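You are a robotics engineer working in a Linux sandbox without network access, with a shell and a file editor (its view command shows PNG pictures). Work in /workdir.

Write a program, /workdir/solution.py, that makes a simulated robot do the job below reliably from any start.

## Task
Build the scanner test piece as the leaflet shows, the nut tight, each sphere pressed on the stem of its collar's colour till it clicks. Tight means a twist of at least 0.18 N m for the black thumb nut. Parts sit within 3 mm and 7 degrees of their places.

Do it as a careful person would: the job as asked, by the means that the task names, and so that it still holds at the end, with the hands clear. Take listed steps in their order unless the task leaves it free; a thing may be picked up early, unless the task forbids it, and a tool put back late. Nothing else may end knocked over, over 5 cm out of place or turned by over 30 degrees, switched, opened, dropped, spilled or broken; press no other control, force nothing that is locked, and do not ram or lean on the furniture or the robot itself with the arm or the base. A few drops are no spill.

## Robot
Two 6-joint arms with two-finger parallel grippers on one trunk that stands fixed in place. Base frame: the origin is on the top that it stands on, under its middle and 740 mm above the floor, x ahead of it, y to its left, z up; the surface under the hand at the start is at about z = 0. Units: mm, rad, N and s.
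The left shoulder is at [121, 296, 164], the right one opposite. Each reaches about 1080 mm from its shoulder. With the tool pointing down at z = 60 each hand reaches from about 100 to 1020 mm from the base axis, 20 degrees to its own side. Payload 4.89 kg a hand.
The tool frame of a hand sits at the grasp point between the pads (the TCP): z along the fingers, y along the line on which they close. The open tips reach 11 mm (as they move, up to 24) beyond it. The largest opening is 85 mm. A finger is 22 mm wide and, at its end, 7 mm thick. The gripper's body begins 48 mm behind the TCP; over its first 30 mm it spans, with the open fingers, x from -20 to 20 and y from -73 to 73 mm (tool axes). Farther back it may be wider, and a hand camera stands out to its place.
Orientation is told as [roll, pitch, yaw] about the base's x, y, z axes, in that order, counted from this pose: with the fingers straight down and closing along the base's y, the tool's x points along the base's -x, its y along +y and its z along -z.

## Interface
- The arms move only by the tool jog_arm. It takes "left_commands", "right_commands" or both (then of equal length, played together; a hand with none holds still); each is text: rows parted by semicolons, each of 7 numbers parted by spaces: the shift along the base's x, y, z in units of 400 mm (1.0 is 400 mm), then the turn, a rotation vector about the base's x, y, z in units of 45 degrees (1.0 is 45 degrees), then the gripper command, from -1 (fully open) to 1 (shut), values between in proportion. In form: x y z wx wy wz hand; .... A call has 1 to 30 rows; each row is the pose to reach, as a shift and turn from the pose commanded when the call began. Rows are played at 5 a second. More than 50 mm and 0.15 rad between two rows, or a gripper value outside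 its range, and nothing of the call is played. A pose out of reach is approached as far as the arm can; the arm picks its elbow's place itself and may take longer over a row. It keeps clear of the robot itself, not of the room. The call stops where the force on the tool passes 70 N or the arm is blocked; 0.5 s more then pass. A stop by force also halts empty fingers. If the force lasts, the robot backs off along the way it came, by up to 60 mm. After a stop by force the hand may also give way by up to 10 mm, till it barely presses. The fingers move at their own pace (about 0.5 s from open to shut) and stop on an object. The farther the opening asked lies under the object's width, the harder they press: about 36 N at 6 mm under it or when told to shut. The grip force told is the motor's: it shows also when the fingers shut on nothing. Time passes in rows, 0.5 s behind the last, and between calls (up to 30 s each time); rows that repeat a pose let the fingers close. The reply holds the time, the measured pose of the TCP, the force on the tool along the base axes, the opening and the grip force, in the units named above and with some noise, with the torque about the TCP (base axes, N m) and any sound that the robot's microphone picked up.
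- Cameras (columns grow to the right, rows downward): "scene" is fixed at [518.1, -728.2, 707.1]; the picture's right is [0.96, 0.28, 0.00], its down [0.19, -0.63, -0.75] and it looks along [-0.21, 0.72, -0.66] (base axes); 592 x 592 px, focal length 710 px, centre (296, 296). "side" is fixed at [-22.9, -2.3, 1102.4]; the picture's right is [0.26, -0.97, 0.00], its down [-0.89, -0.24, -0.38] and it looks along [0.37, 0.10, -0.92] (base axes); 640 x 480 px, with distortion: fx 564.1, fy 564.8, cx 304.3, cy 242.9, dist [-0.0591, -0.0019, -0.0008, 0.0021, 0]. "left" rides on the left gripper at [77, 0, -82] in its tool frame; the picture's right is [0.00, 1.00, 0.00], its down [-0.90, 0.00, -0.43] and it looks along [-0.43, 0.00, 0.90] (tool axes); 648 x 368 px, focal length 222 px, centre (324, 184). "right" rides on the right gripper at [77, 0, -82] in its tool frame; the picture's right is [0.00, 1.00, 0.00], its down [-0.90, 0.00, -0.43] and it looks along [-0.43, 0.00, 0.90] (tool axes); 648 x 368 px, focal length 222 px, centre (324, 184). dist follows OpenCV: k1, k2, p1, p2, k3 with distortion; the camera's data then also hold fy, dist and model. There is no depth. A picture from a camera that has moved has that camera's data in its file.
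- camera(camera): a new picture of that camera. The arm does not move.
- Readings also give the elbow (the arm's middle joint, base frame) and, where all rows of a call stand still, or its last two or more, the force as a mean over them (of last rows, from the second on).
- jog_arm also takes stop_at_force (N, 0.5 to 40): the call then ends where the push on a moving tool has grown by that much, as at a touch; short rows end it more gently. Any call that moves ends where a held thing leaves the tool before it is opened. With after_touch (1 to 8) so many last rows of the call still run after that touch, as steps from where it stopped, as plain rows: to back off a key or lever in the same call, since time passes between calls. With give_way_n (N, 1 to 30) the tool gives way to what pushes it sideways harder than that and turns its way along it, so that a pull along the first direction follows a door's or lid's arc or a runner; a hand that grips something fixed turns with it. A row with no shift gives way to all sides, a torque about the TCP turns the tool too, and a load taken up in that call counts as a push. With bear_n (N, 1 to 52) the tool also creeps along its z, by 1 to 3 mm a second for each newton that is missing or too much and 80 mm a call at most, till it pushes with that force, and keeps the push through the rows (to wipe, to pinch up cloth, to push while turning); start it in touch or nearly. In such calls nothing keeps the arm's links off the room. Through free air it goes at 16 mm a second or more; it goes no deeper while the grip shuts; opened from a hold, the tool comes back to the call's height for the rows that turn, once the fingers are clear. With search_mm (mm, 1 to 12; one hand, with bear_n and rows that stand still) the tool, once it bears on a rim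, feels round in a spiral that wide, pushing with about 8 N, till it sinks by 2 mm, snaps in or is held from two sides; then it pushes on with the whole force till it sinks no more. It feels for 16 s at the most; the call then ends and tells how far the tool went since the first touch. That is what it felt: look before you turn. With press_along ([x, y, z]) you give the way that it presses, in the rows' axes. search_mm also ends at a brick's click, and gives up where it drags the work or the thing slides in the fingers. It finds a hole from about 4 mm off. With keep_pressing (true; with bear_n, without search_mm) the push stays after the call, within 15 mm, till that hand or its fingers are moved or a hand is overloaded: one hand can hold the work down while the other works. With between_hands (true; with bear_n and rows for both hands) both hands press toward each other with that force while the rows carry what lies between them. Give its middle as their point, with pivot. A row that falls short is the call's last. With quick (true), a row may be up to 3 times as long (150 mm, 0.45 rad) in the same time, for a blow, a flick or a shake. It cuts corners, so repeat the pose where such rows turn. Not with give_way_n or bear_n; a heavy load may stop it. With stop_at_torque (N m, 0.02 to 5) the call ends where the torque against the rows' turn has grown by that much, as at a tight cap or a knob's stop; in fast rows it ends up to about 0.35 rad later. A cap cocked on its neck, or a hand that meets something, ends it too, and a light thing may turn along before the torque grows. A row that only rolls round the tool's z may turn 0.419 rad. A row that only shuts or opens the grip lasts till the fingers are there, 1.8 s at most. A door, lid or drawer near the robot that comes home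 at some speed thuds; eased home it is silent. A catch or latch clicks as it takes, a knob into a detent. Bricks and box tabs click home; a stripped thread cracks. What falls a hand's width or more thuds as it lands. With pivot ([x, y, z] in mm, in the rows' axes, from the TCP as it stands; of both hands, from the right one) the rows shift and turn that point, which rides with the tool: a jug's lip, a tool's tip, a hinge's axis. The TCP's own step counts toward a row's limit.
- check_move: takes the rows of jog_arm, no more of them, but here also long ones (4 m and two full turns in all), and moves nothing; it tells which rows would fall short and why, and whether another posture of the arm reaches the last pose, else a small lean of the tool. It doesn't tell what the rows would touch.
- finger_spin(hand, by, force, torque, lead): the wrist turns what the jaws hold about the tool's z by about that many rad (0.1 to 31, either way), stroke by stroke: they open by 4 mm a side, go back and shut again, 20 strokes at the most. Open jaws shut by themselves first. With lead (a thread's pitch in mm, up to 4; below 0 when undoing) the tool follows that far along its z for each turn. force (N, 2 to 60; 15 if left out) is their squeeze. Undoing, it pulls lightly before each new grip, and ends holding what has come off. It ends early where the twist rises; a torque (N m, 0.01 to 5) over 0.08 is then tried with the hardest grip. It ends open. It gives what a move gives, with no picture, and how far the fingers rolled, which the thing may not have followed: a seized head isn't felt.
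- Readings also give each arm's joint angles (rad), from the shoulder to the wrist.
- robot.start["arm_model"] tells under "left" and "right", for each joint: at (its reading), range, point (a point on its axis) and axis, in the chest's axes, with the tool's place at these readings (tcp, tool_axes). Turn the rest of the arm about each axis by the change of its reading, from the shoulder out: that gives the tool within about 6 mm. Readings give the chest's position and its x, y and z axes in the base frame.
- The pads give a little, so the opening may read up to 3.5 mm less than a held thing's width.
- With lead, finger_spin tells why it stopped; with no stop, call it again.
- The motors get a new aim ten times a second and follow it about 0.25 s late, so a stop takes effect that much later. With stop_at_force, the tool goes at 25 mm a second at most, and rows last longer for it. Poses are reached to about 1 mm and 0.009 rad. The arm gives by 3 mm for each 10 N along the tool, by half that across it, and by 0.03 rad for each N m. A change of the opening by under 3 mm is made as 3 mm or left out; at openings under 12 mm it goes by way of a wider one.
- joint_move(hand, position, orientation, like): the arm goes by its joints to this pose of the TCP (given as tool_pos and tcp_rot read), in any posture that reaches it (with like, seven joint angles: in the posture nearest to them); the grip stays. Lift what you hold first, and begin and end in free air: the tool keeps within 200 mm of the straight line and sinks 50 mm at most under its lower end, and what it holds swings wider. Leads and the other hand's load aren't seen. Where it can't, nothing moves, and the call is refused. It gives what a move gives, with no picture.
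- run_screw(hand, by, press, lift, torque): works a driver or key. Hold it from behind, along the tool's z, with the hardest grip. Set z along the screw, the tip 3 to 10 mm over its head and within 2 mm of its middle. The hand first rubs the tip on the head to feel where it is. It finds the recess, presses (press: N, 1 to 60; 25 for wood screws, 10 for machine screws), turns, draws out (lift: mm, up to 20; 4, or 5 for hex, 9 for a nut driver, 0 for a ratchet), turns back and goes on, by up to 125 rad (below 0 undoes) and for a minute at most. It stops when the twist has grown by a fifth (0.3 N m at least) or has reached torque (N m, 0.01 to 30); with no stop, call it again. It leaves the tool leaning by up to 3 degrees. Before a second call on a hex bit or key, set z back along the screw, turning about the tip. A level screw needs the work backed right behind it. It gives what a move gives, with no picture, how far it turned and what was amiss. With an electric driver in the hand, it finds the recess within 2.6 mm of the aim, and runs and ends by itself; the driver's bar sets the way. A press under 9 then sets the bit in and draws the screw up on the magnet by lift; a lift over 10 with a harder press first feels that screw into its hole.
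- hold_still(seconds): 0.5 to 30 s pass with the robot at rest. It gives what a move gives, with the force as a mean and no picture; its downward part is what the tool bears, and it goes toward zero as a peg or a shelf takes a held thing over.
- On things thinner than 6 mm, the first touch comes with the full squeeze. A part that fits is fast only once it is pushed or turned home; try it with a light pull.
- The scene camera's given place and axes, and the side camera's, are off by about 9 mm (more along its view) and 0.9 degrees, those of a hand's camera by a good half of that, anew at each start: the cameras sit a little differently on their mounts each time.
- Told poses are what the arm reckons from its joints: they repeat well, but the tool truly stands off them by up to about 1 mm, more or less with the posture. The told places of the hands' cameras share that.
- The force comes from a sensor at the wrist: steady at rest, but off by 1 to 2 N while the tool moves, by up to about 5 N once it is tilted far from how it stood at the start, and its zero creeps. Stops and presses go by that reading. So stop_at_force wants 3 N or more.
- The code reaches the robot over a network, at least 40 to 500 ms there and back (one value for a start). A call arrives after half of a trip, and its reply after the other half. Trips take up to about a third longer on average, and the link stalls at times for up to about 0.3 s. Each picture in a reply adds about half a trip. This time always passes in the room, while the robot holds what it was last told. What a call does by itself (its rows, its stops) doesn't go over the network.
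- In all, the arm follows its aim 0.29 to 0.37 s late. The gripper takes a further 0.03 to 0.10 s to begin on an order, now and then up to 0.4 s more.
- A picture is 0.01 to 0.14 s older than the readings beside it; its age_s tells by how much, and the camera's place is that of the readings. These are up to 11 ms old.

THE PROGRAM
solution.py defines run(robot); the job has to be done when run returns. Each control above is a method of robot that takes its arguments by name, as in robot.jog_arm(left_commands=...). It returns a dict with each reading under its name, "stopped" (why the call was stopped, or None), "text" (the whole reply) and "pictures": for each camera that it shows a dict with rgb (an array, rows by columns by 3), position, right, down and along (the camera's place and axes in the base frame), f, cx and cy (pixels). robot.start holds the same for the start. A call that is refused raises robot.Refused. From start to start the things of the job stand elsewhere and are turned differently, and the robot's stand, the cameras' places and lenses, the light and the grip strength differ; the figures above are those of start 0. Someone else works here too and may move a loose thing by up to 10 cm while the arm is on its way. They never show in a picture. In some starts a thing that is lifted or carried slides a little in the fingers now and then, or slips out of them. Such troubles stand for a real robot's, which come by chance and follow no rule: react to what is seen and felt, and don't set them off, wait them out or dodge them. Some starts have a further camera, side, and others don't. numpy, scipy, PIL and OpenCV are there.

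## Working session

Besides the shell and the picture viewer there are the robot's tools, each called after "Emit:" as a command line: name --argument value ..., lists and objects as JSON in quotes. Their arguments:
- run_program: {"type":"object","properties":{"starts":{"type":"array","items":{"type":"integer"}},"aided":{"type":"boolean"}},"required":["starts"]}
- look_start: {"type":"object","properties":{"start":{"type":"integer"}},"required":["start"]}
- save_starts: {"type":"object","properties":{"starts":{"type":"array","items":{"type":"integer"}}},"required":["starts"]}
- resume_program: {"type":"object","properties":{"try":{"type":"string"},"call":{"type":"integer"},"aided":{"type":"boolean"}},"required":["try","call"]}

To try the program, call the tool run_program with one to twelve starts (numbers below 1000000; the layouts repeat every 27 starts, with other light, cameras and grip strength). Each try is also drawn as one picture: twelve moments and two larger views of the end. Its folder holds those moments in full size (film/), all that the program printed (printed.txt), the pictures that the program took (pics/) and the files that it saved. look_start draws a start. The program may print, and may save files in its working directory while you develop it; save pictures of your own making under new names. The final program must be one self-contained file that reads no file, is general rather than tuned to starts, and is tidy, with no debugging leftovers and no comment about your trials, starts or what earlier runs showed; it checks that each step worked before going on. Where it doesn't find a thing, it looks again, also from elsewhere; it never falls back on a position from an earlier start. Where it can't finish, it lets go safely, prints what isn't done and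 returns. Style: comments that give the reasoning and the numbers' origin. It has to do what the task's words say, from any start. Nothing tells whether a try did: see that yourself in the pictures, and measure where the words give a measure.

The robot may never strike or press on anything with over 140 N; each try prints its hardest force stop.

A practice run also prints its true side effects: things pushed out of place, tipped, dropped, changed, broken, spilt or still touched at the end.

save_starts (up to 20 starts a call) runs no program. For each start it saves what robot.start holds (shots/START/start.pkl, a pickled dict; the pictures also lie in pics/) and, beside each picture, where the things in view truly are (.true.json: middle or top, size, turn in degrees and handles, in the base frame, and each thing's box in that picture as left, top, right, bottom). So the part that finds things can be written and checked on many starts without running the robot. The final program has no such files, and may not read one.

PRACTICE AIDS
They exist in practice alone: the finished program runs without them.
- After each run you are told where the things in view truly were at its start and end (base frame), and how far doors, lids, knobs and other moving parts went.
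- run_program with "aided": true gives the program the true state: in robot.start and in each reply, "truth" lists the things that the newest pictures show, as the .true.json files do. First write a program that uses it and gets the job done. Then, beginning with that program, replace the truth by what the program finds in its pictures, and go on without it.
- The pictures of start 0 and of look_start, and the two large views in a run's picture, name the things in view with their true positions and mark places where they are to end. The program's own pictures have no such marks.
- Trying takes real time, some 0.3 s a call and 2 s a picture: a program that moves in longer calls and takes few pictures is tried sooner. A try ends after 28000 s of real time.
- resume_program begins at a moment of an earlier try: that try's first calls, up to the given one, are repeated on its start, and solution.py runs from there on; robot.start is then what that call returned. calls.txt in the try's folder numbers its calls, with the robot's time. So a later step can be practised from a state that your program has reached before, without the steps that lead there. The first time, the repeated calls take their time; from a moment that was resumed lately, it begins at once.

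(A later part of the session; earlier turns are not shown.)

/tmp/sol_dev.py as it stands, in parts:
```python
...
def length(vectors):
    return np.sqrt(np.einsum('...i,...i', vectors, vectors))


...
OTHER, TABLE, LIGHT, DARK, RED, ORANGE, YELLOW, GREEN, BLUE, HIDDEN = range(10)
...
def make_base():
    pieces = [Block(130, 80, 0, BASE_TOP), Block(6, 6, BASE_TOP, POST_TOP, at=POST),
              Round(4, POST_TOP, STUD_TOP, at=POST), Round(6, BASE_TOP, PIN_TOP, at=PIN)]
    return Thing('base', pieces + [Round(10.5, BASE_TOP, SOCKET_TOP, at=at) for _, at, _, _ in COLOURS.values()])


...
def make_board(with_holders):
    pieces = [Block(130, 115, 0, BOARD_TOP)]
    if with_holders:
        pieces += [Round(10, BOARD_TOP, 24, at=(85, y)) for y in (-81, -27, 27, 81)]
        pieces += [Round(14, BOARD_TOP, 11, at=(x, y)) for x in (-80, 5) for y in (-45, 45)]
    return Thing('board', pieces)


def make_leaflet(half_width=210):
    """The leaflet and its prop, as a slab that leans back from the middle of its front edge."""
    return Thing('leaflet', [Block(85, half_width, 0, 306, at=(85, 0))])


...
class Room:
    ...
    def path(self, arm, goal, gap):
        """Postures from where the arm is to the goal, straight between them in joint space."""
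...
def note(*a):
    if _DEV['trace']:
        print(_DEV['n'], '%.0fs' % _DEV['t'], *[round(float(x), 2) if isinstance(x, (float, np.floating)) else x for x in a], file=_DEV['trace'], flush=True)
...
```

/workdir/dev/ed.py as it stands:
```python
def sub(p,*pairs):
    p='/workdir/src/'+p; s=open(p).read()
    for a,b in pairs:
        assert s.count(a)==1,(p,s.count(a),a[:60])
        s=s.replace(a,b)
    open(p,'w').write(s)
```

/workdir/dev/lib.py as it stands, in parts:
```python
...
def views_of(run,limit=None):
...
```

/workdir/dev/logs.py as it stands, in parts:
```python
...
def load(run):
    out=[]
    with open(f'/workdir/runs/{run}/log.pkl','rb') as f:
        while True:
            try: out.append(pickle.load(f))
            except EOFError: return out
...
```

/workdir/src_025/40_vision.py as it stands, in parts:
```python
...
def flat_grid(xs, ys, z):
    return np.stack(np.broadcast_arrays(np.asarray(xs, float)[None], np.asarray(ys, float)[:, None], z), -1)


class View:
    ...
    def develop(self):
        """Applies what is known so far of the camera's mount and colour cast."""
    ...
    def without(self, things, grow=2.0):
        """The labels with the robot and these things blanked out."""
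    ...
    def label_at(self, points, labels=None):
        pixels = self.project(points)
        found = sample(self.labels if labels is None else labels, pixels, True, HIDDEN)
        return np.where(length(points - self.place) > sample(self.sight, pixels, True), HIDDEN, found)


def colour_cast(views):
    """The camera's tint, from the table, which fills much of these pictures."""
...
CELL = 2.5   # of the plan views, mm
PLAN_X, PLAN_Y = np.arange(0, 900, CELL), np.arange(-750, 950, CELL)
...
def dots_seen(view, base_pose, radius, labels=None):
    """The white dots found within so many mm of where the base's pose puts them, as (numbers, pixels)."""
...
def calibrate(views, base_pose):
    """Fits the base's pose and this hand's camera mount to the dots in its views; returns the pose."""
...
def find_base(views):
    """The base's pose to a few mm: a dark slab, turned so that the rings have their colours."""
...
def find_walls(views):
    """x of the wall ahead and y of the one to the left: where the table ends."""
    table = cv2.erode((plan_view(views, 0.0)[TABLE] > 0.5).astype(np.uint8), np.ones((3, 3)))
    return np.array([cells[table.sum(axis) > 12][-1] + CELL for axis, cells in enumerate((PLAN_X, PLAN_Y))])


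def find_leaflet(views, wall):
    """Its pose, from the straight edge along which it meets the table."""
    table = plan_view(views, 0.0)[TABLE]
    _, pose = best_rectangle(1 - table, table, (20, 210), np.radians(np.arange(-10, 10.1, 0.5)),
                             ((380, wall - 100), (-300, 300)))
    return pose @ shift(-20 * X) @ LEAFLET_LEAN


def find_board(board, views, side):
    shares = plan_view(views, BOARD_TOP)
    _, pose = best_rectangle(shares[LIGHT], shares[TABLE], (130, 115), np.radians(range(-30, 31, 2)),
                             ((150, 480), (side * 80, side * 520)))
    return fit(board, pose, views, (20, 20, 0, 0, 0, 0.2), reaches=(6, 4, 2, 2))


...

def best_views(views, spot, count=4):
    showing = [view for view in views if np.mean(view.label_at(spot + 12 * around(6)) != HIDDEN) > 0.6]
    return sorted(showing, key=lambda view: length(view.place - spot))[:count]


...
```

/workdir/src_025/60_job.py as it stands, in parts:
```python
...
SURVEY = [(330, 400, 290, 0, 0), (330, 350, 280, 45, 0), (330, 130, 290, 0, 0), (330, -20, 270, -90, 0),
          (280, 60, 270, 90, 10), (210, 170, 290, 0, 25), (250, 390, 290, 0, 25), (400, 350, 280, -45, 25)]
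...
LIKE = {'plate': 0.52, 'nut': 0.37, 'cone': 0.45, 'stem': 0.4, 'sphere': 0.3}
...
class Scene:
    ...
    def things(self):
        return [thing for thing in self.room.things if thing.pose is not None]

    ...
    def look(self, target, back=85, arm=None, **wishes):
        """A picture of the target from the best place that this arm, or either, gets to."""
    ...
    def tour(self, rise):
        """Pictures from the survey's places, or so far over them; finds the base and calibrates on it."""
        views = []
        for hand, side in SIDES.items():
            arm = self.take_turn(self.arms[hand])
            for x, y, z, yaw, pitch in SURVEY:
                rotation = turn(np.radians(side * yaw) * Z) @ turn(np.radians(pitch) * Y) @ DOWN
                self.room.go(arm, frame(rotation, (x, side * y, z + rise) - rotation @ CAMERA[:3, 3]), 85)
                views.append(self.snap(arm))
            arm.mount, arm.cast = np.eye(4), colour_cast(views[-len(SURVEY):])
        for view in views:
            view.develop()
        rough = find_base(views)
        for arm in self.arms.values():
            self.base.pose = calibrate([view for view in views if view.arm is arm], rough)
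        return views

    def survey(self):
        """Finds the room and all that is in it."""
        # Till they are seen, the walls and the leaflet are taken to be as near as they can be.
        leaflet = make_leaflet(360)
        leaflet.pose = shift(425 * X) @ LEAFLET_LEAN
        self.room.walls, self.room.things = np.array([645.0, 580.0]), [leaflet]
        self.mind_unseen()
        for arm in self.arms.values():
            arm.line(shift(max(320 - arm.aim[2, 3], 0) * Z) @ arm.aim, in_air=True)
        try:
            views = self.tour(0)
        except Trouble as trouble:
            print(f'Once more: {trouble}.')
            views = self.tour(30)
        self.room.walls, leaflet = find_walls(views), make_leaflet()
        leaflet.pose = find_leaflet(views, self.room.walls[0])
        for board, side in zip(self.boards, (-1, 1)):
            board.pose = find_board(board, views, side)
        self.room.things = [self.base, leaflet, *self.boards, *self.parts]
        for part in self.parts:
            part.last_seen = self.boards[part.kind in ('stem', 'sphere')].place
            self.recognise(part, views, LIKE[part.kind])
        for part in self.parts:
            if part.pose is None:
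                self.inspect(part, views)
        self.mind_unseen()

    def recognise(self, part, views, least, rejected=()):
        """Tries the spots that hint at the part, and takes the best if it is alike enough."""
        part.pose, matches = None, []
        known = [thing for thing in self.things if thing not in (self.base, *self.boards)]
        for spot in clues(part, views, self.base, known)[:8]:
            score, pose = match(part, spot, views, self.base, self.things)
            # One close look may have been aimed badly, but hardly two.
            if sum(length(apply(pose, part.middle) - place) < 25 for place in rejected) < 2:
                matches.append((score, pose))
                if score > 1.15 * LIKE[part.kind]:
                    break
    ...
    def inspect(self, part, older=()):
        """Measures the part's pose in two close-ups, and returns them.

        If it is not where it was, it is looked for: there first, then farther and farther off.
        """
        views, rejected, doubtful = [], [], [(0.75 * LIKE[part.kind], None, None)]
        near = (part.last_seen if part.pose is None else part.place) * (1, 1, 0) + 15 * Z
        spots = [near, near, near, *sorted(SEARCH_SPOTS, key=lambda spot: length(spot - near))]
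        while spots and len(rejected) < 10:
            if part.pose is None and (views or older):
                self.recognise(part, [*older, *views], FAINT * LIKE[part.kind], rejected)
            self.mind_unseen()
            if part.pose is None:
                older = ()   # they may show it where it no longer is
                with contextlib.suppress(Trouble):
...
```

```bash
cd /workdir/dev; cat ed.py; python3 - <<'E'
from ed import sub
sub('40_vision.py',
('''def best_views(views, spot, count=4):''',
'''def strays(views, things, walls):
    """Spots on the table where something as light and as small as a ball lies that is none of these things."""
    grid = flat_grid(PLAN_X, PLAN_Y, 15.0)
    seen = np.array([view.label_at(grid, view.without(things, 5)) for view in views])
    light = (np.sum(seen == LIGHT, 0) > np.sum(seen == TABLE, 0) + 1) & np.all(grid[..., :2] < walls - 8, -1)
    solid = cv2.morphologyEx(light.astype(np.uint8), cv2.MORPH_OPEN, np.ones((6, 6)))
    _, _, stats, middles = cv2.connectedComponentsWithStats(solid)
    return [grid[row, column] for column, row in middles[stats[:, cv2.CC_STAT_AREA] < (60 / CELL) ** 2].astype(int)]


def best_views(views, spot, count=4):'''))
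sub('60_job.py',
('''        for arm in self.arms.values():
            self.base.pose = calibrate([view for view in views if view.arm is arm], rough)
        return views
''','''        for arm in self.arms.values():
            self.base.pose = calibrate(self.base_views(arm, views, rough), rough)
        return views

    def base_views(self, arm, views, rough):
        """This arm's pictures, and more of the base if it stands so far to the other side that few show it."""
        own = [view for view in views if view.arm is arm]
        for _ in range(5):
            showing = [view for view in own if len(dots_seen(view, rough, 16)[0]) >= 4]
            note('showing', arm.hand, len(showing))  #dev
            if len(showing) >= 4:
                break
            with contextlib.suppress(Trouble):
                own.append(self.look(rough[:3, 3], 170, arm, earlier=showing + own[len(SURVEY):]))
        return own
'''),
('''        views, rejected, doubtful = [], [], [(0.75 * LIKE[part.kind], None, None)]
''','''        views, rejected, balls, doubtful = [], [], [], [(0.75 * LIKE[part.kind], None, None)]
'''),
('''            if part.pose is None:
                older = ()   # they may show it where it no longer is
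                with contextlib.suppress(Trouble):
                    # A sphere that stands on its collar shows its colour only from the side.
                    axis = Z if part.kind == 'sphere' and len(spots) % 2 else None
                    views.append(self.look(spots.pop(0), 150, earlier=views[-1:], axis=axis))
                continue
''','''            if part.pose is None:
                if part.kind == 'sphere' and (views or older) and len(balls) < 6:
                    # A ball can hide its collar from one side, but not from three.
                    new = [spot for spot in strays([*older, *views], self.things, self.room.walls)
                           if all(length(spot - ball) > 40 for ball in balls)]
                    note('strays', new)  #dev
                    balls, spots = balls + new[:1], 3 * new[:1] + spots
                older = ()   # they may show it where it no longer is
                with contextlib.suppress(Trouble):
                    # A sphere that stands on its collar shows its colour only from the side.
                    axis = Z if part.kind == 'sphere' and len(spots) % 2 else None
                    views.append(self.look(spots.pop(0), 150, earlier=views[-2:], axis=axis))
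                continue
'''))
E
cat > t31.py <<'E'
from lib import *
import os
runs=sorted(os.path.basename(os.path.dirname(p)) for p in glob.glob('/workdir/runs/02[0-6]*/log.pkl')+glob.glob('/workdir/runs/01[6-9]*/log.pkl'))
seen=set()
for run in runs[::-1]:
    n=run.split('start')[1]
    if n in seen or os.path.getsize(f'/workdir/runs/{run}/log.pkl')<1e7: continue
    try:
        arms,V=views_of(run,16)
        if len(V)<16 or [v.arm.hand for v in V]!=['left']*8+['right']*8: continue
        seen.add(n)
        for a in arms.values(): a.cast=colour_cast([v for v in V if v.arm is a])
        for v in V: v.develop()
        base=make_base(); b=find_base(V)
        sh=[sum(len(dots_seen(v,b,16)[0])>=4 for v in V if v.arm is a) for a in arms.values()]
        for a in arms.values():
            try: base.pose=calibrate([v for v in V if v.arm is a],b)
            except Trouble: print('no calib')
        walls=find_walls(V); leaf=make_leaflet(); leaf.pose=find_leaflet(V,walls[0]); B=[make_board(False),make_board(True)]
        for bd,s in zip(B,(-1,1)): bd.pose=find_board(bd,V,s)
        t=time.time(); st=strays(V,[base,leaf,*B],walls)
        print(run,sh,b[:2,3],walls,[s[:2].tolist() for s in st],round(time.time()-t,1),flush=True)
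    except Exception as e: print(run,'ERR',repr(e))
E
timeout 560 python3 t31.py
```

```text
def sub(p,*pairs):
    p='/workdir/src/'+p; s=open(p).read()
    for a,b in pairs:
        assert s.count(a)==1,(p,s.count(a),a[:60])
        s=s.replace(a,b)
    open(p,'w').write(s)
no calib
026_start114 [5, 2] [334.81 112.96] [747.5 792.5] [[732.5, -467.5], [732.5, -260.0], [465.0, -302.5]] 0.3
026_start111 [5, 4] [251.03  29.17] [647.5 692.5] [[522.5, 340.0], [192.5, 537.5]] 0.2
024_start52 [4, 4] [379.01 -42.23] [747.5 642.5] [[730.0, -687.5], [732.5, -575.0], [732.5, -450.0], [732.5, -342.5], [732.5, -287.5]] 0.3
024_start5 [4, 4] [279.47   4.04] [745. 690.] [[247.5, -395.0], [510.0, -272.5]] 0.2
024_start13 [4, 4] [315.62 -21.11] [697.5 692.5] [[272.5, -380.0], [60.0, 285.0], [292.5, 425.0]] 0.3
023_start48 [3, 5] [289.32 -20.33] [697.5 642.5] [[505.0, 285.0], [332.5, 427.5]] 0.2
023_start2 [4, 5] [291.8    9.38] [745.  692.5] [[455.0, -395.0], [300.0, 425.0]] 0.3
022_start7 [5, 3] [344.92  65.2 ] [747.5 747.5] [[732.5, -440.0], [235.0, 205.0], [732.5, 392.5], [240.0, 477.5]] 0.2
022_start47 [2, 5] [280.91 -93.81] [695.  592.5] [] 0.3
021_start8 [5, 3] [220.79  66.13] [695.  742.5] [[465.0, -325.0], [525.0, 447.5], [207.5, 467.5]] 0.2
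021_start1 [5, 2] [321.72  70.78] [695.  742.5] [[395.0, 545.0]] 0.2
020_start14 [3, 5] [369.22 -81.72] [695.  592.5] [[380.0, -502.5]] 0.4
020_start0 [5, 4] [285.84  21.23] [745.  692.5] [[730.0, 325.0]] 0.2
019_start3 [5, 4] [251.62  30.61] [645. 690.] [[522.5, 340.0], [192.5, 537.5]] 0.3
018_start69 [2, 5] [352.77 -76.56] [747.5 592.5] [] 0.2
018_start68 [2, 5] [366.72 -89.22] [695.  592.5] [[382.5, -500.0]] 0.3
018_start63 [5, 4] [272.74  76.47] [697.5 740. ] [[542.5, 302.5], [382.5, 475.0]] 0.2
018_start60 [5, 2] [333.79 110.68] [745.  792.5] [[465.0, -302.5]] 0.2
018_start57 [6, 4] [251.62  30.61] [650.  697.5] [[525.0, 340.0], [190.0, 540.0]] 0.2
018_start50 [4, 5] [303.28  -4.22] [745.  692.5] [[427.5, -397.5], [357.5, 482.5]] 0.2
018_start49 [5, 4] [240.87   0.03] [695.  692.5] [[420.0, -390.0], [397.5, -390.0], [407.5, 500.0]] 0.2
018_start46 [4, 6] [311.81 -35.39] [747.5 642.5] [[472.5, -455.0], [497.5, -455.0], [732.5, 227.5], [732.5, 345.0], [732.5, 455.0]] 0.2
018_start45 [4, 4] [297.72  20.23] [697.5 695. ] [] 0.3
017_start9 [4, 3] [265.02  86.3 ] [695.  742.5] [[542.5, 302.5], [380.0, 477.5]] 0.2
017_start6 [3, 2] [331.19 113.21] [745.  792.5] [[462.5, -300.0]] 0.2
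017_start4 [6, 3] [306.88  96.16] [745.  792.5] [[420.0, 215.0]] 0.2
017_start26 [4, 3] [338.6   -5.23] [747.5 690. ] [[215.0, -265.0], [465.0, 102.5], [732.5, 292.5], [732.5, 372.5], [732.5, 577.5], [732.5, 647.5]] 0.2
017_start17 [3, 5] [330.   -34.74] [745.  642.5] [] 0.2
017_start16 [4, 6] [235.2  -26.91] [695.  692.5] [[205.0, -392.5], [180.0, -387.5], [530.0, 435.0]] 0.2
017_start15 [2, 5] [350.27 -76.43] [745.  592.5] [] 0.2
017_start12 [3, 3] [356.72 -39.22] [745. 640.] [[730.0, 345.0], [280.0, 487.5]] 0.3
017_start11 [3, 5] [225.11 -45.84] [695. 640.] [[272.5, 90.0]] 0.2
017_start10 [4, 4] [302.01  13.72] [747.5 692.5] [[732.5, -567.5], [732.5, -477.5], [732.5, -405.0], [732.5, -337.5], [495.0, -340.0], [732.5, -260.0], [505.0, 365.0]] 0.2
```

```bash
cd /workdir/dev; python3 - <<'E'
from ed import sub
sub('40_vision.py',('walls - 8, -1)','walls - 22, -1)'))
E
cd ..; python3 dev/build.py dev; cat dev/sum.py
```

```text
2041 lines
"""sum.py <run prefix>: what is out of the ordinary in each trace"""
import sys,re,glob,numpy as np
for f in [f for a in sys.argv[1:] for f in sorted(glob.glob(f'/workdir/runs/{a}*/trace.txt'))]:
    print('==',f.split('/')[-2]); part=''; n=0
    for l in open(f):
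        l=l.rstrip(); show=False
        m=re.search(r'(inspect|pregrasp|in hand|set|hold) (\w+ step plate|thumb nut|cone|\w+ stem|\w+ sphere)',l)
        if m: part=m[2]
        v=[np.array(x.split(),float) for x in re.findall(r'\[([-\d. e]+)\]',l)]
        if re.search('TROUBLE|aside|search|push |shoved|heard: (?!snap)',l) or ('STOPPED' in l and 'twist' not in l): show=True
        elif ' in hand ' in l: show=np.abs(v[0]).max()>2 or np.abs(v[1]).max()>5
        elif ' inspect ' in l: show=np.linalg.norm(v[1])>4
        elif ' pregrasp ' in l: show=np.linalg.norm(v[0])>1.5
        elif ' lower 7' in l or ' lower 9' in l or ' press 18' in l or ' press 26' in l or ' press 36' in l: show=True; l+=' '+part
        elif ' hold ' in l: show=' False ' in l or 'inf' in l or float(l.split('True')[1].split()[0])>7
        elif ' set ' in l: show=bool(re.search(r' set \D+ 2 ',l))
        elif ' recognise ' in l: show=l.endswith('False')
        elif ' stem False' in l: show=True
        if 'no place to look' in l: show=False
        if show:
            n+=1
            if n<=14: print('  ',l[:170])
    if n>14: print('   ...',n-14,'more')
```

Emit:
run_program --starts '[111,114,117,118,119,120]'

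```text
start 111: the program ran to its end; ended at 834 s after 328 calls; force stops 0; side effects: none; picture: runs/027_start111/film.png
truly, at the start (base frame, mm): test piece base middle [252.0, 30.0, 35.0], turned -25.0 degrees; red stem middle [227.0, 207.0, 35.0], turned -51.0 degrees; yellow stem middle [349.0, 371.0, 44.0], turned -90.0 degrees; green stem middle [349.0, 209.0, 53.0], turned -90.0 degrees; blue stem middle [349.0, 317.0, 62.0], turned -90.0 degrees; large step plate middle [255.0, -343.0, 13.0], turned -10.0 degrees; medium step plate middle [263.0, -232.0, 13.0], turned -112.0 degrees; small step plate middle [364.0, -360.0, 11.0], turned 60.0 degrees; gauge cone middle [181.0, -337.0, 30.0], turned 168.0 degrees; red collar sphere middle [147.0, 225.0, 20.0], turned 85.0 degrees; yellow collar sphere middle [517.0, 334.0, 14.0], turned -35.0 degrees; green collar sphere middle [280.0, 385.0, 24.0], turned -98.0 degrees; blue collar sphere middle [191.0, 536.0, 18.0], turned -4.0 degrees; black thumb nut middle [184.0, -149.0, 17.0], turned -134.0 degrees; test piece leaflet middle [526.0, -2.0, 133.0], turned -91.0 degrees; sphere parts board middle [264.0, 290.0, 12.0], turned -90.0 degrees
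truly, at the end (base frame, mm): test piece base middle [252.0, 30.0, 35.0], turned -25.0 degrees; red stem middle [324.0, -64.0, 50.0], turned -77.0 degrees; yellow stem middle [133.0, 24.0, 59.0], turned -160.0 degrees; green stem middle [370.0, 36.0, 68.0], turned -115.0 degrees; blue stem middle [179.0, 124.0, 77.0], turned -145.0 degrees; large step plate middle [220.0, 45.0, 28.0], turned 65.0 degrees; medium step plate middle [220.0, 45.0, 38.0], turned -115.0 degrees; small step plate middle [220.0, 44.0, 48.0], turned 155.0 degrees; gauge cone middle [295.0, 10.0, 45.0], turned 54.0 degrees; red collar sphere middle [324.0, -64.0, 86.0], turned 48.0 degrees; yellow collar sphere middle [133.0, 24.0, 107.0], turned 171.0 degrees; green collar sphere middle [370.0, 36.0, 127.0], turned 73.0 degrees; blue collar sphere middle [179.0, 124.0, 148.0], turned -48.0 degrees; black thumb nut middle [220.0, 44.0, 61.0], turned -124.0 degrees; sphere parts board middle [264.0, 290.0, 12.0], turned -90.0 degrees; gauge parts board middle [235.0, -246.0, 4.0], turned -87.0 degrees
The test piece is built.

start 114: the program ran to its end; ended at 734 s after 334 calls; force stops 0; side effects: none; picture: runs/027_start114/film.png
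truly, at the start (base frame, mm): test piece base middle [335.0, 109.0, 35.0], turned -112.0 degrees; red stem middle [434.0, 389.0, 35.0], turned -51.0 degrees; yellow stem middle [453.0, 474.0, 44.0], turned -94.0 degrees; green stem middle [441.0, 312.0, 53.0], turned -94.0 degrees; blue stem middle [449.0, 420.0, 62.0], turned -94.0 degrees; large step plate middle [466.0, -287.0, 12.0], turned -16.0 degrees; medium step plate middle [259.0, -161.0, 13.0], turned 82.0 degrees; small step plate middle [399.0, -102.0, 13.0], turned 115.0 degrees; gauge cone middle [349.0, -212.0, 30.0], turned 38.0 degrees; red collar sphere middle [329.0, 500.0, 20.0], turned -56.0 degrees; yellow collar sphere middle [276.0, 487.0, 22.0], turned 143.0 degrees; green collar sphere middle [400.0, 370.0, 24.0], turned -29.0 degrees; blue collar sphere middle [285.0, 338.0, 32.0], turned -109.0 degrees; black thumb nut middle [331.0, -121.0, 17.0], turned -138.0 degrees; test piece leaflet middle [628.0, 76.0, 133.0], turned -88.0 degrees; gauge parts board middle [364.0, -170.0, 4.0], turned -90.0 degrees
truly, at the end (base frame, mm): test piece base middle [335.0, 109.0, 35.0], turned -112.0 degrees; red stem middle [244.0, 33.0, 50.0], turned -118.0 degrees; yellow stem middle [324.0, 227.0, 59.0], turned -131.0 degrees; green stem middle [346.0, -9.0, 68.0], turned -132.0 degrees; blue stem middle [426.0, 185.0, 77.0], turned -132.0 degrees; large step plate middle [348.0, 142.0, 28.0], turned 68.0 degrees; medium step plate middle [348.0, 141.0, 38.0], turned 68.0 degrees; small step plate middle [348.0, 141.0, 48.0], turned 158.0 degrees; gauge cone middle [317.0, 65.0, 45.0], turned 76.0 degrees; red collar sphere middle [244.0, 33.0, 86.0], turned -123.0 degrees; yellow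 collar sphere middle [324.0, 227.0, 107.0], turned 55.0 degrees; green collar sphere middle [346.0, -9.0, 127.0], turned 154.0 degrees; blue collar sphere middle [426.0, 185.0, 148.0], turned -71.0 degrees; black thumb nut middle [348.0, 141.0, 61.0], turned -140.0 degrees; sphere parts board middle [362.0, 399.0, 12.0], turned -94.0 degrees; gauge parts board middle [364.0, -170.0, 4.0], turned -90.0 degrees
The test piece is built.

start 117: the program ran to its end; ended at 815 s after 325 calls; force stops 0; side effects: none; picture: runs/027_start117/film.png
truly, at the start (base frame, mm): test piece base middle [270.0, 84.0, 35.0], turned 164.0 degrees; red stem middle [306.0, 428.0, 35.0], turned -119.0 degrees; yellow stem middle [399.0, 421.0, 44.0], turned -90.0 degrees; green stem middle [399.0, 259.0, 53.0], turned -90.0 degrees; blue stem middle [399.0, 367.0, 62.0], turned -90.0 degrees; large step plate middle [352.0, -297.0, 13.0], turned -109.0 degrees; medium step plate middle [193.0, -304.0, 13.0], turned 13.0 degrees; small step plate middle [375.0, -137.0, 13.0], turned -134.0 degrees; gauge cone middle [196.0, -215.0, 30.0], turned -59.0 degrees; red collar sphere middle [535.0, 301.0, 12.0], turned 80.0 degrees; yellow collar sphere middle [383.0, 477.0, 14.0], turned 26.0 degrees; green collar sphere middle [347.0, 371.0, 24.0], turned -160.0 degrees; blue collar sphere middle [279.0, 271.0, 32.0], turned 8.0 degrees; black thumb nut middle [277.0, -345.0, 17.0], turned -135.0 degrees; test piece leaflet middle [569.0, 23.0, 133.0], turned -92.0 degrees; sphere parts board middle [314.0, 340.0, 12.0], turned -90.0 degrees
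truly, at the end (base frame, mm): test piece base middle [269.0, 83.0, 35.0], turned 163.0 degrees; red stem middle [184.0, 166.0, 50.0], turned 163.0 degrees; yellow stem middle [386.0, 106.0, 59.0], turned -137.0 degrees; green stem middle [153.0, 61.0, 68.0], turned -137.0 degrees; blue stem middle [355.0, 0.0, 77.0], turned -136.0 degrees; large step plate middle [303.0, 73.0, 28.0], turned -16.0 degrees; medium step plate middle [303.0, 73.0, 38.0], turned 73.0 degrees; small step plate middle [303.0, 73.0, 48.0], turned -107.0 degrees; gauge cone middle [223.0, 97.0, 45.0], turned -30.0 degrees; red collar sphere middle [184.0, 166.0, 86.0], turned -146.0 degrees; yellow collar sphere middle [386.0, 106.0, 107.0], turned 73.0 degrees; green collar sphere middle [153.0, 61.0, 127.0], turned 58.0 degrees; blue collar sphere middle [355.0, 0.0, 148.0], turned 36.0 degrees; black thumb nut middle [303.0, 73.0, 61.0], turned 120.0 degrees; sphere parts board middle [314.0, 340.0, 12.0], turned -90.0 degrees; gauge parts board middle [307.0, -255.0, 4.0], turned -86.0 degrees
The test piece is built.

start 118: the program ran to its end; ended at 903 s after 327 calls; force stops 0; side effects: none; picture: runs/027_start118/film.png
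truly, at the start (base frame, mm): test piece base middle [303.0, 6.0, 35.0], turned -155.0 degrees; red stem middle [254.0, 165.0, 35.0], turned -107.0 degrees; yellow stem middle [439.0, 356.0, 44.0], turned -90.0 degrees; green stem middle [439.0, 194.0, 53.0], turned -90.0 degrees; blue stem middle [439.0, 302.0, 62.0], turned -90.0 degrees; large step plate middle [468.0, -329.0, 13.0], turned -165.0 degrees; medium step plate middle [273.0, -299.0, 13.0], turned -80.0 degrees; small step plate middle [453.0, -194.0, 13.0], turned 46.0 degrees; gauge cone middle [230.0, -387.0, 30.0], turned -166.0 degrees; red collar sphere middle [233.0, 378.0, 20.0], turned -150.0 degrees; yellow collar sphere middle [413.0, 298.0, 22.0], turned -31.0 degrees; green collar sphere middle [500.0, 361.0, 16.0], turned -96.0 degrees; blue collar sphere middle [251.0, 263.0, 32.0], turned -35.0 degrees; black thumb nut middle [351.0, -310.0, 17.0], turned -111.0 degrees; test piece leaflet middle [616.0, 87.0, 133.0], turned -90.0 degrees; gauge parts board middle [356.0, -296.0, 4.0], turned -95.0 degrees
truly, at the end (base frame, mm): test piece base middle [303.0, 6.0, 35.0], turned -155.0 degrees; red stem middle [184.0, 12.0, 50.0], turned -127.0 degrees; yellow stem middle [375.0, 100.0, 59.0], turned -125.0 degrees; green stem middle [230.0, -88.0, 68.0], turned -141.0 degrees; blue stem middle [421.0, 0.0, 77.0], turned -125.0 degrees; large step plate middle [334.0, 21.0, 28.0], turned -155.0 degrees; medium step plate middle [334.0, 21.0, 38.0], turned -65.0 degrees; small step plate middle [335.0, 21.0, 48.0], turned 115.0 degrees; gauge cone middle [259.0, -14.0, 45.0], turned -111.0 degrees; red collar sphere middle [184.0, 12.0, 86.0], turned 53.0 degrees; yellow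 collar sphere middle [375.0, 100.0, 107.0], turned -120.0 degrees; green collar sphere middle [230.0, -88.0, 127.0], turned 65.0 degrees; blue collar sphere middle [421.0, 0.0, 148.0], turned -115.0 degrees; black thumb nut middle [334.0, 21.0, 61.0], turned -98.0 degrees; gauge parts board middle [356.0, -296.0, 4.0], turned -95.0 degrees; sphere parts board middle [354.0, 275.0, 12.0], turned -90.0 degrees
Once more: the yellow sphere had to be pushed into the open.
The test piece is built.

start 119: the program ran to its end; ended at 756 s after 320 calls; force stops 0; side effects: none; picture: runs/027_start119/film.png
truly, at the start (base frame, mm): test piece base middle [220.0, -42.0, 35.0], turned 7.0 degrees; red stem middle [328.0, 156.0, 35.0], turned 49.0 degrees; yellow stem middle [389.0, 318.0, 44.0], turned -86.0 degrees; green stem middle [399.0, 156.0, 53.0], turned -86.0 degrees; blue stem middle [392.0, 264.0, 62.0], turned -86.0 degrees; large step plate middle [412.0, -366.0, 13.0], turned 147.0 degrees; medium step plate middle [280.0, -405.0, 13.0], turned 72.0 degrees; small step plate middle [429.0, -259.0, 10.0], turned 29.0 degrees; gauge cone middle [217.0, -426.0, 30.0], turned 6.0 degrees; red collar sphere middle [264.0, 324.0, 20.0], turned 117.0 degrees; yellow collar sphere middle [332.0, 326.0, 22.0], turned -135.0 degrees; green collar sphere middle [189.0, 328.0, 24.0], turned 152.0 degrees; blue collar sphere middle [272.0, 94.0, 20.0], turned -169.0 degrees; black thumb nut middle [304.0, -242.0, 17.0], turned 167.0 degrees; test piece leaflet middle [570.0, -25.0, 133.0], turned -90.0 degrees; gauge parts board middle [296.0, -306.0, 4.0], turned -80.0 degrees
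truly, at the end (base frame, mm): test piece base middle [219.0, -43.0, 35.0], turned 7.0 degrees; red stem middle [330.0, -84.0, 50.0], turned 26.0 degrees; yellow stem middle [122.0, -110.0, 59.0], turned -154.0 degrees; green stem middle [317.0, 25.0, 68.0], turned -109.0 degrees; blue stem middle [108.0, -1.0, 77.0], turned -108.0 degrees; large step plate middle [185.0, -47.0, 28.0], turned -173.0 degrees; medium step plate middle [185.0, -47.0, 38.0], turned -83.0 degrees; small step plate middle [185.0, -47.0, 48.0], turned 97.0 degrees; gauge cone middle [268.0, -37.0, 45.0], turned -78.0 degrees; red collar sphere middle [330.0, -84.0, 86.0], turned 63.0 degrees; yellow collar sphere middle [122.0, -110.0, 107.0], turned 35.0 degrees; green collar sphere middle [317.0, 25.0, 127.0], turned 81.0 degrees; blue collar sphere middle [109.0, -1.0, 148.0], turned 155.0 degrees; black thumb nut middle [185.0, -47.0, 61.0], turned 177.0 degrees; gauge parts board middle [296.0, -306.0, 4.0], turned -80.0 degrees; sphere parts board middle [309.0, 232.0, 12.0], turned -86.0 degrees
The test piece is built.

start 120: the program ran to its end; ended at 789 s after 351 calls; force stops 0; side effects: none; picture: runs/027_start120/film.png
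truly, at the start (base frame, mm): test piece base middle [359.0, -40.0, 35.0], turned -90.0 degrees; red stem middle [318.0, 108.0, 7.0], turned 121.0 degrees; yellow stem middle [449.0, 321.0, 44.0], turned -90.0 degrees; green stem middle [449.0, 159.0, 53.0], turned -90.0 degrees; blue stem middle [449.0, 267.0, 62.0], turned -90.0 degrees; large step plate middle [397.0, -236.0, 13.0], turned 164.0 degrees; medium step plate middle [258.0, -281.0, 13.0], turned 29.0 degrees; small step plate middle [475.0, -228.0, 13.0], turned 61.0 degrees; gauge cone middle [336.0, -389.0, 30.0], turned 45.0 degrees; red collar sphere middle [309.0, 204.0, 20.0], turned -26.0 degrees; yellow collar sphere middle [317.0, 280.0, 22.0], turned 117.0 degrees; green collar sphere middle [350.0, 140.0, 24.0], turned -106.0 degrees; blue collar sphere middle [282.0, 489.0, 18.0], turned 73.0 degrees; black thumb nut middle [329.0, -225.0, 17.0], turned 162.0 degrees; test piece leaflet middle [610.0, -29.0, 133.0], turned -90.0 degrees; sphere parts board middle [364.0, 240.0, 12.0], turned -90.0 degrees
truly, at the end (base frame, mm): test piece base middle [358.0, -40.0, 35.0], turned -90.0 degrees; red stem middle [304.0, -145.0, 50.0], turned -105.0 degrees; yellow stem middle [303.0, 64.0, 59.0], turned -134.0 degrees; green stem middle [414.0, -145.0, 68.0], turned -120.0 degrees; blue stem middle [413.0, 65.0, 77.0], turned -120.0 degrees; large step plate middle [358.0, -5.0, 28.0], turned -180.0 degrees; medium step plate middle [358.0, -5.0, 38.0], turned 90.0 degrees; small step plate middle [358.0, -5.0, 48.0], turned 90.0 degrees; gauge cone middle [358.0, -88.0, 45.0], turned 105.0 degrees; red collar sphere middle [304.0, -145.0, 86.0], turned 99.0 degrees; yellow collar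 sphere middle [303.0, 64.0, 107.0], turned 45.0 degrees; green collar sphere middle [414.0, -145.0, 127.0], turned -40.0 degrees; blue collar sphere middle [413.0, 65.0, 148.0], turned 98.0 degrees; black thumb nut middle [358.0, -5.0, 61.0], turned -180.0 degrees; gauge parts board middle [360.0, -335.0, 4.0], turned -89.0 degrees; sphere parts board middle [364.0, 240.0, 12.0], turned -90.0 degrees
Once more: the red stem had to be pushed into the open.
Once more: the left arm was held up: it fell short.
The test piece is built.
```

```bash
cd /workdir; python3 dev/sum.py 027; grep -h -E "showing|strays|calibrate" runs/027_start114/trace.txt runs/027_start111/trace.txt | cut -c1-200; grep -E "recognise blue sphere|inspect blue sphere" runs/027_start111/trace.txt
```

```text
== 027_start111
   38 68s recognise blue sphere [] False
   38 68s recognise blue sphere [] False
   109 230s inspect thumb nut 0.0 [ 175.4 -139.4   11.3] tilt 79.4 [-9.42  9.31 -4.56]
   246 655s stem False 0.57 [-0.18  0.07  0.  ]
   269 707s stem False 0.59 [-0.43  0.19 -0.04]
   314 805s stem False 0.53 [-0.45  0.69 -0.02]
== 027_start114
   80 149s lower 7 [-0.38 -0.02  0.25] [0.1 0.1 1.9] medium step plate
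   151 404s lower 7 [-0.5  -0.72 -1.15] [-0.3 -0.4  1.3] cone
   237 559s inspect red sphere 0.05 [352.3 463.2   9.9] tilt 72.7 [ 22.31 -37.36  -8.6 ]
   241 565s inspect red sphere 0.04 [373.3 463.   22.9] tilt 0.4 [ -5.98 -12.36   3.35]
   255 592s stem False 0.58 [-0.08  0.02  0.03]
== 027_start117
   40 71s recognise blue sphere [0.21] False
   169 495s lower 7 [-0.8   0.09  0.3 ] [-0.1  0.3  0.8] red stem
   268 708s stem False 0.72 [-0.55 -0.05  0.08]
== 027_start118
   140 466s lower 7 [-0.74 -1.24 -0.84] [ 0.2 -0.8  1.1] cone
   244 698s hold yellow sphere left True inf False
   245 703s hold yellow sphere right True inf False
   245 703s hold yellow sphere left False inf False
   245 703s hold yellow sphere right False inf False
   246 711s hold yellow sphere left False inf False
   247 716s hold yellow sphere right False inf False
   248 720s push yellow sphere left 0.85 [ -0. -28.   0.] [[  0.     0.    -1.  ]
   252 731s shoved yellow sphere [  0.91 -24.45   0.4 ] [ 0.6 -0.4 -0.2]
   255 736s TROUBLE the yellow sphere had to be pushed into the open
== 027_start119
   67 137s pregrasp medium step plate 0.75 [ 0.29  0.74 -1.54] 0.83
   104 204s pregrasp thumb nut 0.66 [ 0.46  0.14 -1.58] 2.0
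   133 405s pregrasp cone 0.76 [-0.05  0.21 -1.77] 0.35
   302 724s stem False 0.61 [-0.04  0.   -0.04]
== 027_start120
   64 124s inspect medium step plate 0.21 [ 251.5 -287.9    3.2] tilt 3.9 [-6.6  -6.89 -8.95]
   68 130s inspect medium step plate 0.18 [ 285.2 -288.7   12. ] tilt 2.0 [11.32  5.28 -0.06]
   156 426s hold red stem left True inf False
   157 430s hold red stem right True inf False
   157 430s hold red stem left False inf False
   157 430s hold red stem right False inf False
   158 433s hold red stem left False inf False
   159 435s hold red stem right False inf False
   165 447s push red stem left 0.57 [-78.   0.   0.] [[  0.     0.    -1.  ]
   169 460s shoved red stem [-73.75   0.13  -0.55] [ 0.   0.3 -0.7]
   172 464s TROUBLE the red stem had to be pushed into the open
   176 470s inspect red stem 0.66 [256.6  99.9   7.4] tilt 92.6 [ 8.29 -8.71 -0.01]
   176 470s hold red stem left True 12.8 pitch 30 across -7.0 depth 3.5 open 22 lean 63
   178 478s TROUBLE the left arm was held up: it fell short
   ... 1 more
38 58s showing left 5
38 58s calibrate left [-1.49 -4.72 -2.58 -0.   -0.   -0.    6.3   2.43  0.02] 0.15 37
38 58s calibrate left [-1.49 -4.65 -2.59 -0.   -0.   -0.    0.   -0.02  0.  ] 0.16 40
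38 58s calibrate left [-1.49 -4.65 -2.59 -0.   -0.   -0.    0.    0.   -0.  ] 0.16 40
38 58s showing right 2
40 64s showing right 3
42 68s showing right 4
42 68s calibrate right [  3.37  -3.73 -12.02   0.     0.01   0.     6.38   1.6    0.03] 0.08 28
42 68s calibrate right [  3.55  -3.66 -11.94   0.     0.01  -0.    -0.03  -0.07   0.  ] 0.11 43
42 68s calibrate right [  3.55  -3.66 -11.94   0.     0.01  -0.    -0.     0.     0.  ] 0.11 43
38 68s showing left 5
38 68s calibrate left [-1.54  1.7   8.4  -0.    0.   -0.    0.76  2.19 -0.02] 0.2 30
38 68s calibrate left [-1.54  1.68  8.4  -0.    0.   -0.   -0.    0.   -0.  ] 0.2 30
38 68s calibrate left [-1.54  1.68  8.4  -0.    0.   -0.    0.    0.    0.  ] 0.2 30
38 68s showing right 4
38 68s calibrate right [ 0.05  1.21 -4.18  0.01  0.    0.    0.63  3.14 -0.02] 0.15 26
38 68s calibrate right [ 0.05  1.21 -4.17  0.01  0.    0.    0.   -0.    0.  ] 0.15 26
38 68s calibrate right [ 0.05  1.21 -4.17  0.01  0.    0.   -0.   -0.   -0.  ] 0.15 26
38 68s strays [array([192.5, 537.5,  15. ])]
38 68s recognise blue sphere [] False
38 68s recognise blue sphere [] False
41 95s recognise blue sphere [0.63] [192.  535.3  21.8] tilt 63.8
45 103s inspect blue sphere 0.6 [191.6 536.1  18.8] tilt 65.7 [-0.4   0.86 -3.  ]
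305 783s inspect blue sphere 0.66 [191.4 536.2  18.7] tilt 63.1 [-0.23  0.04 -0.13]
```

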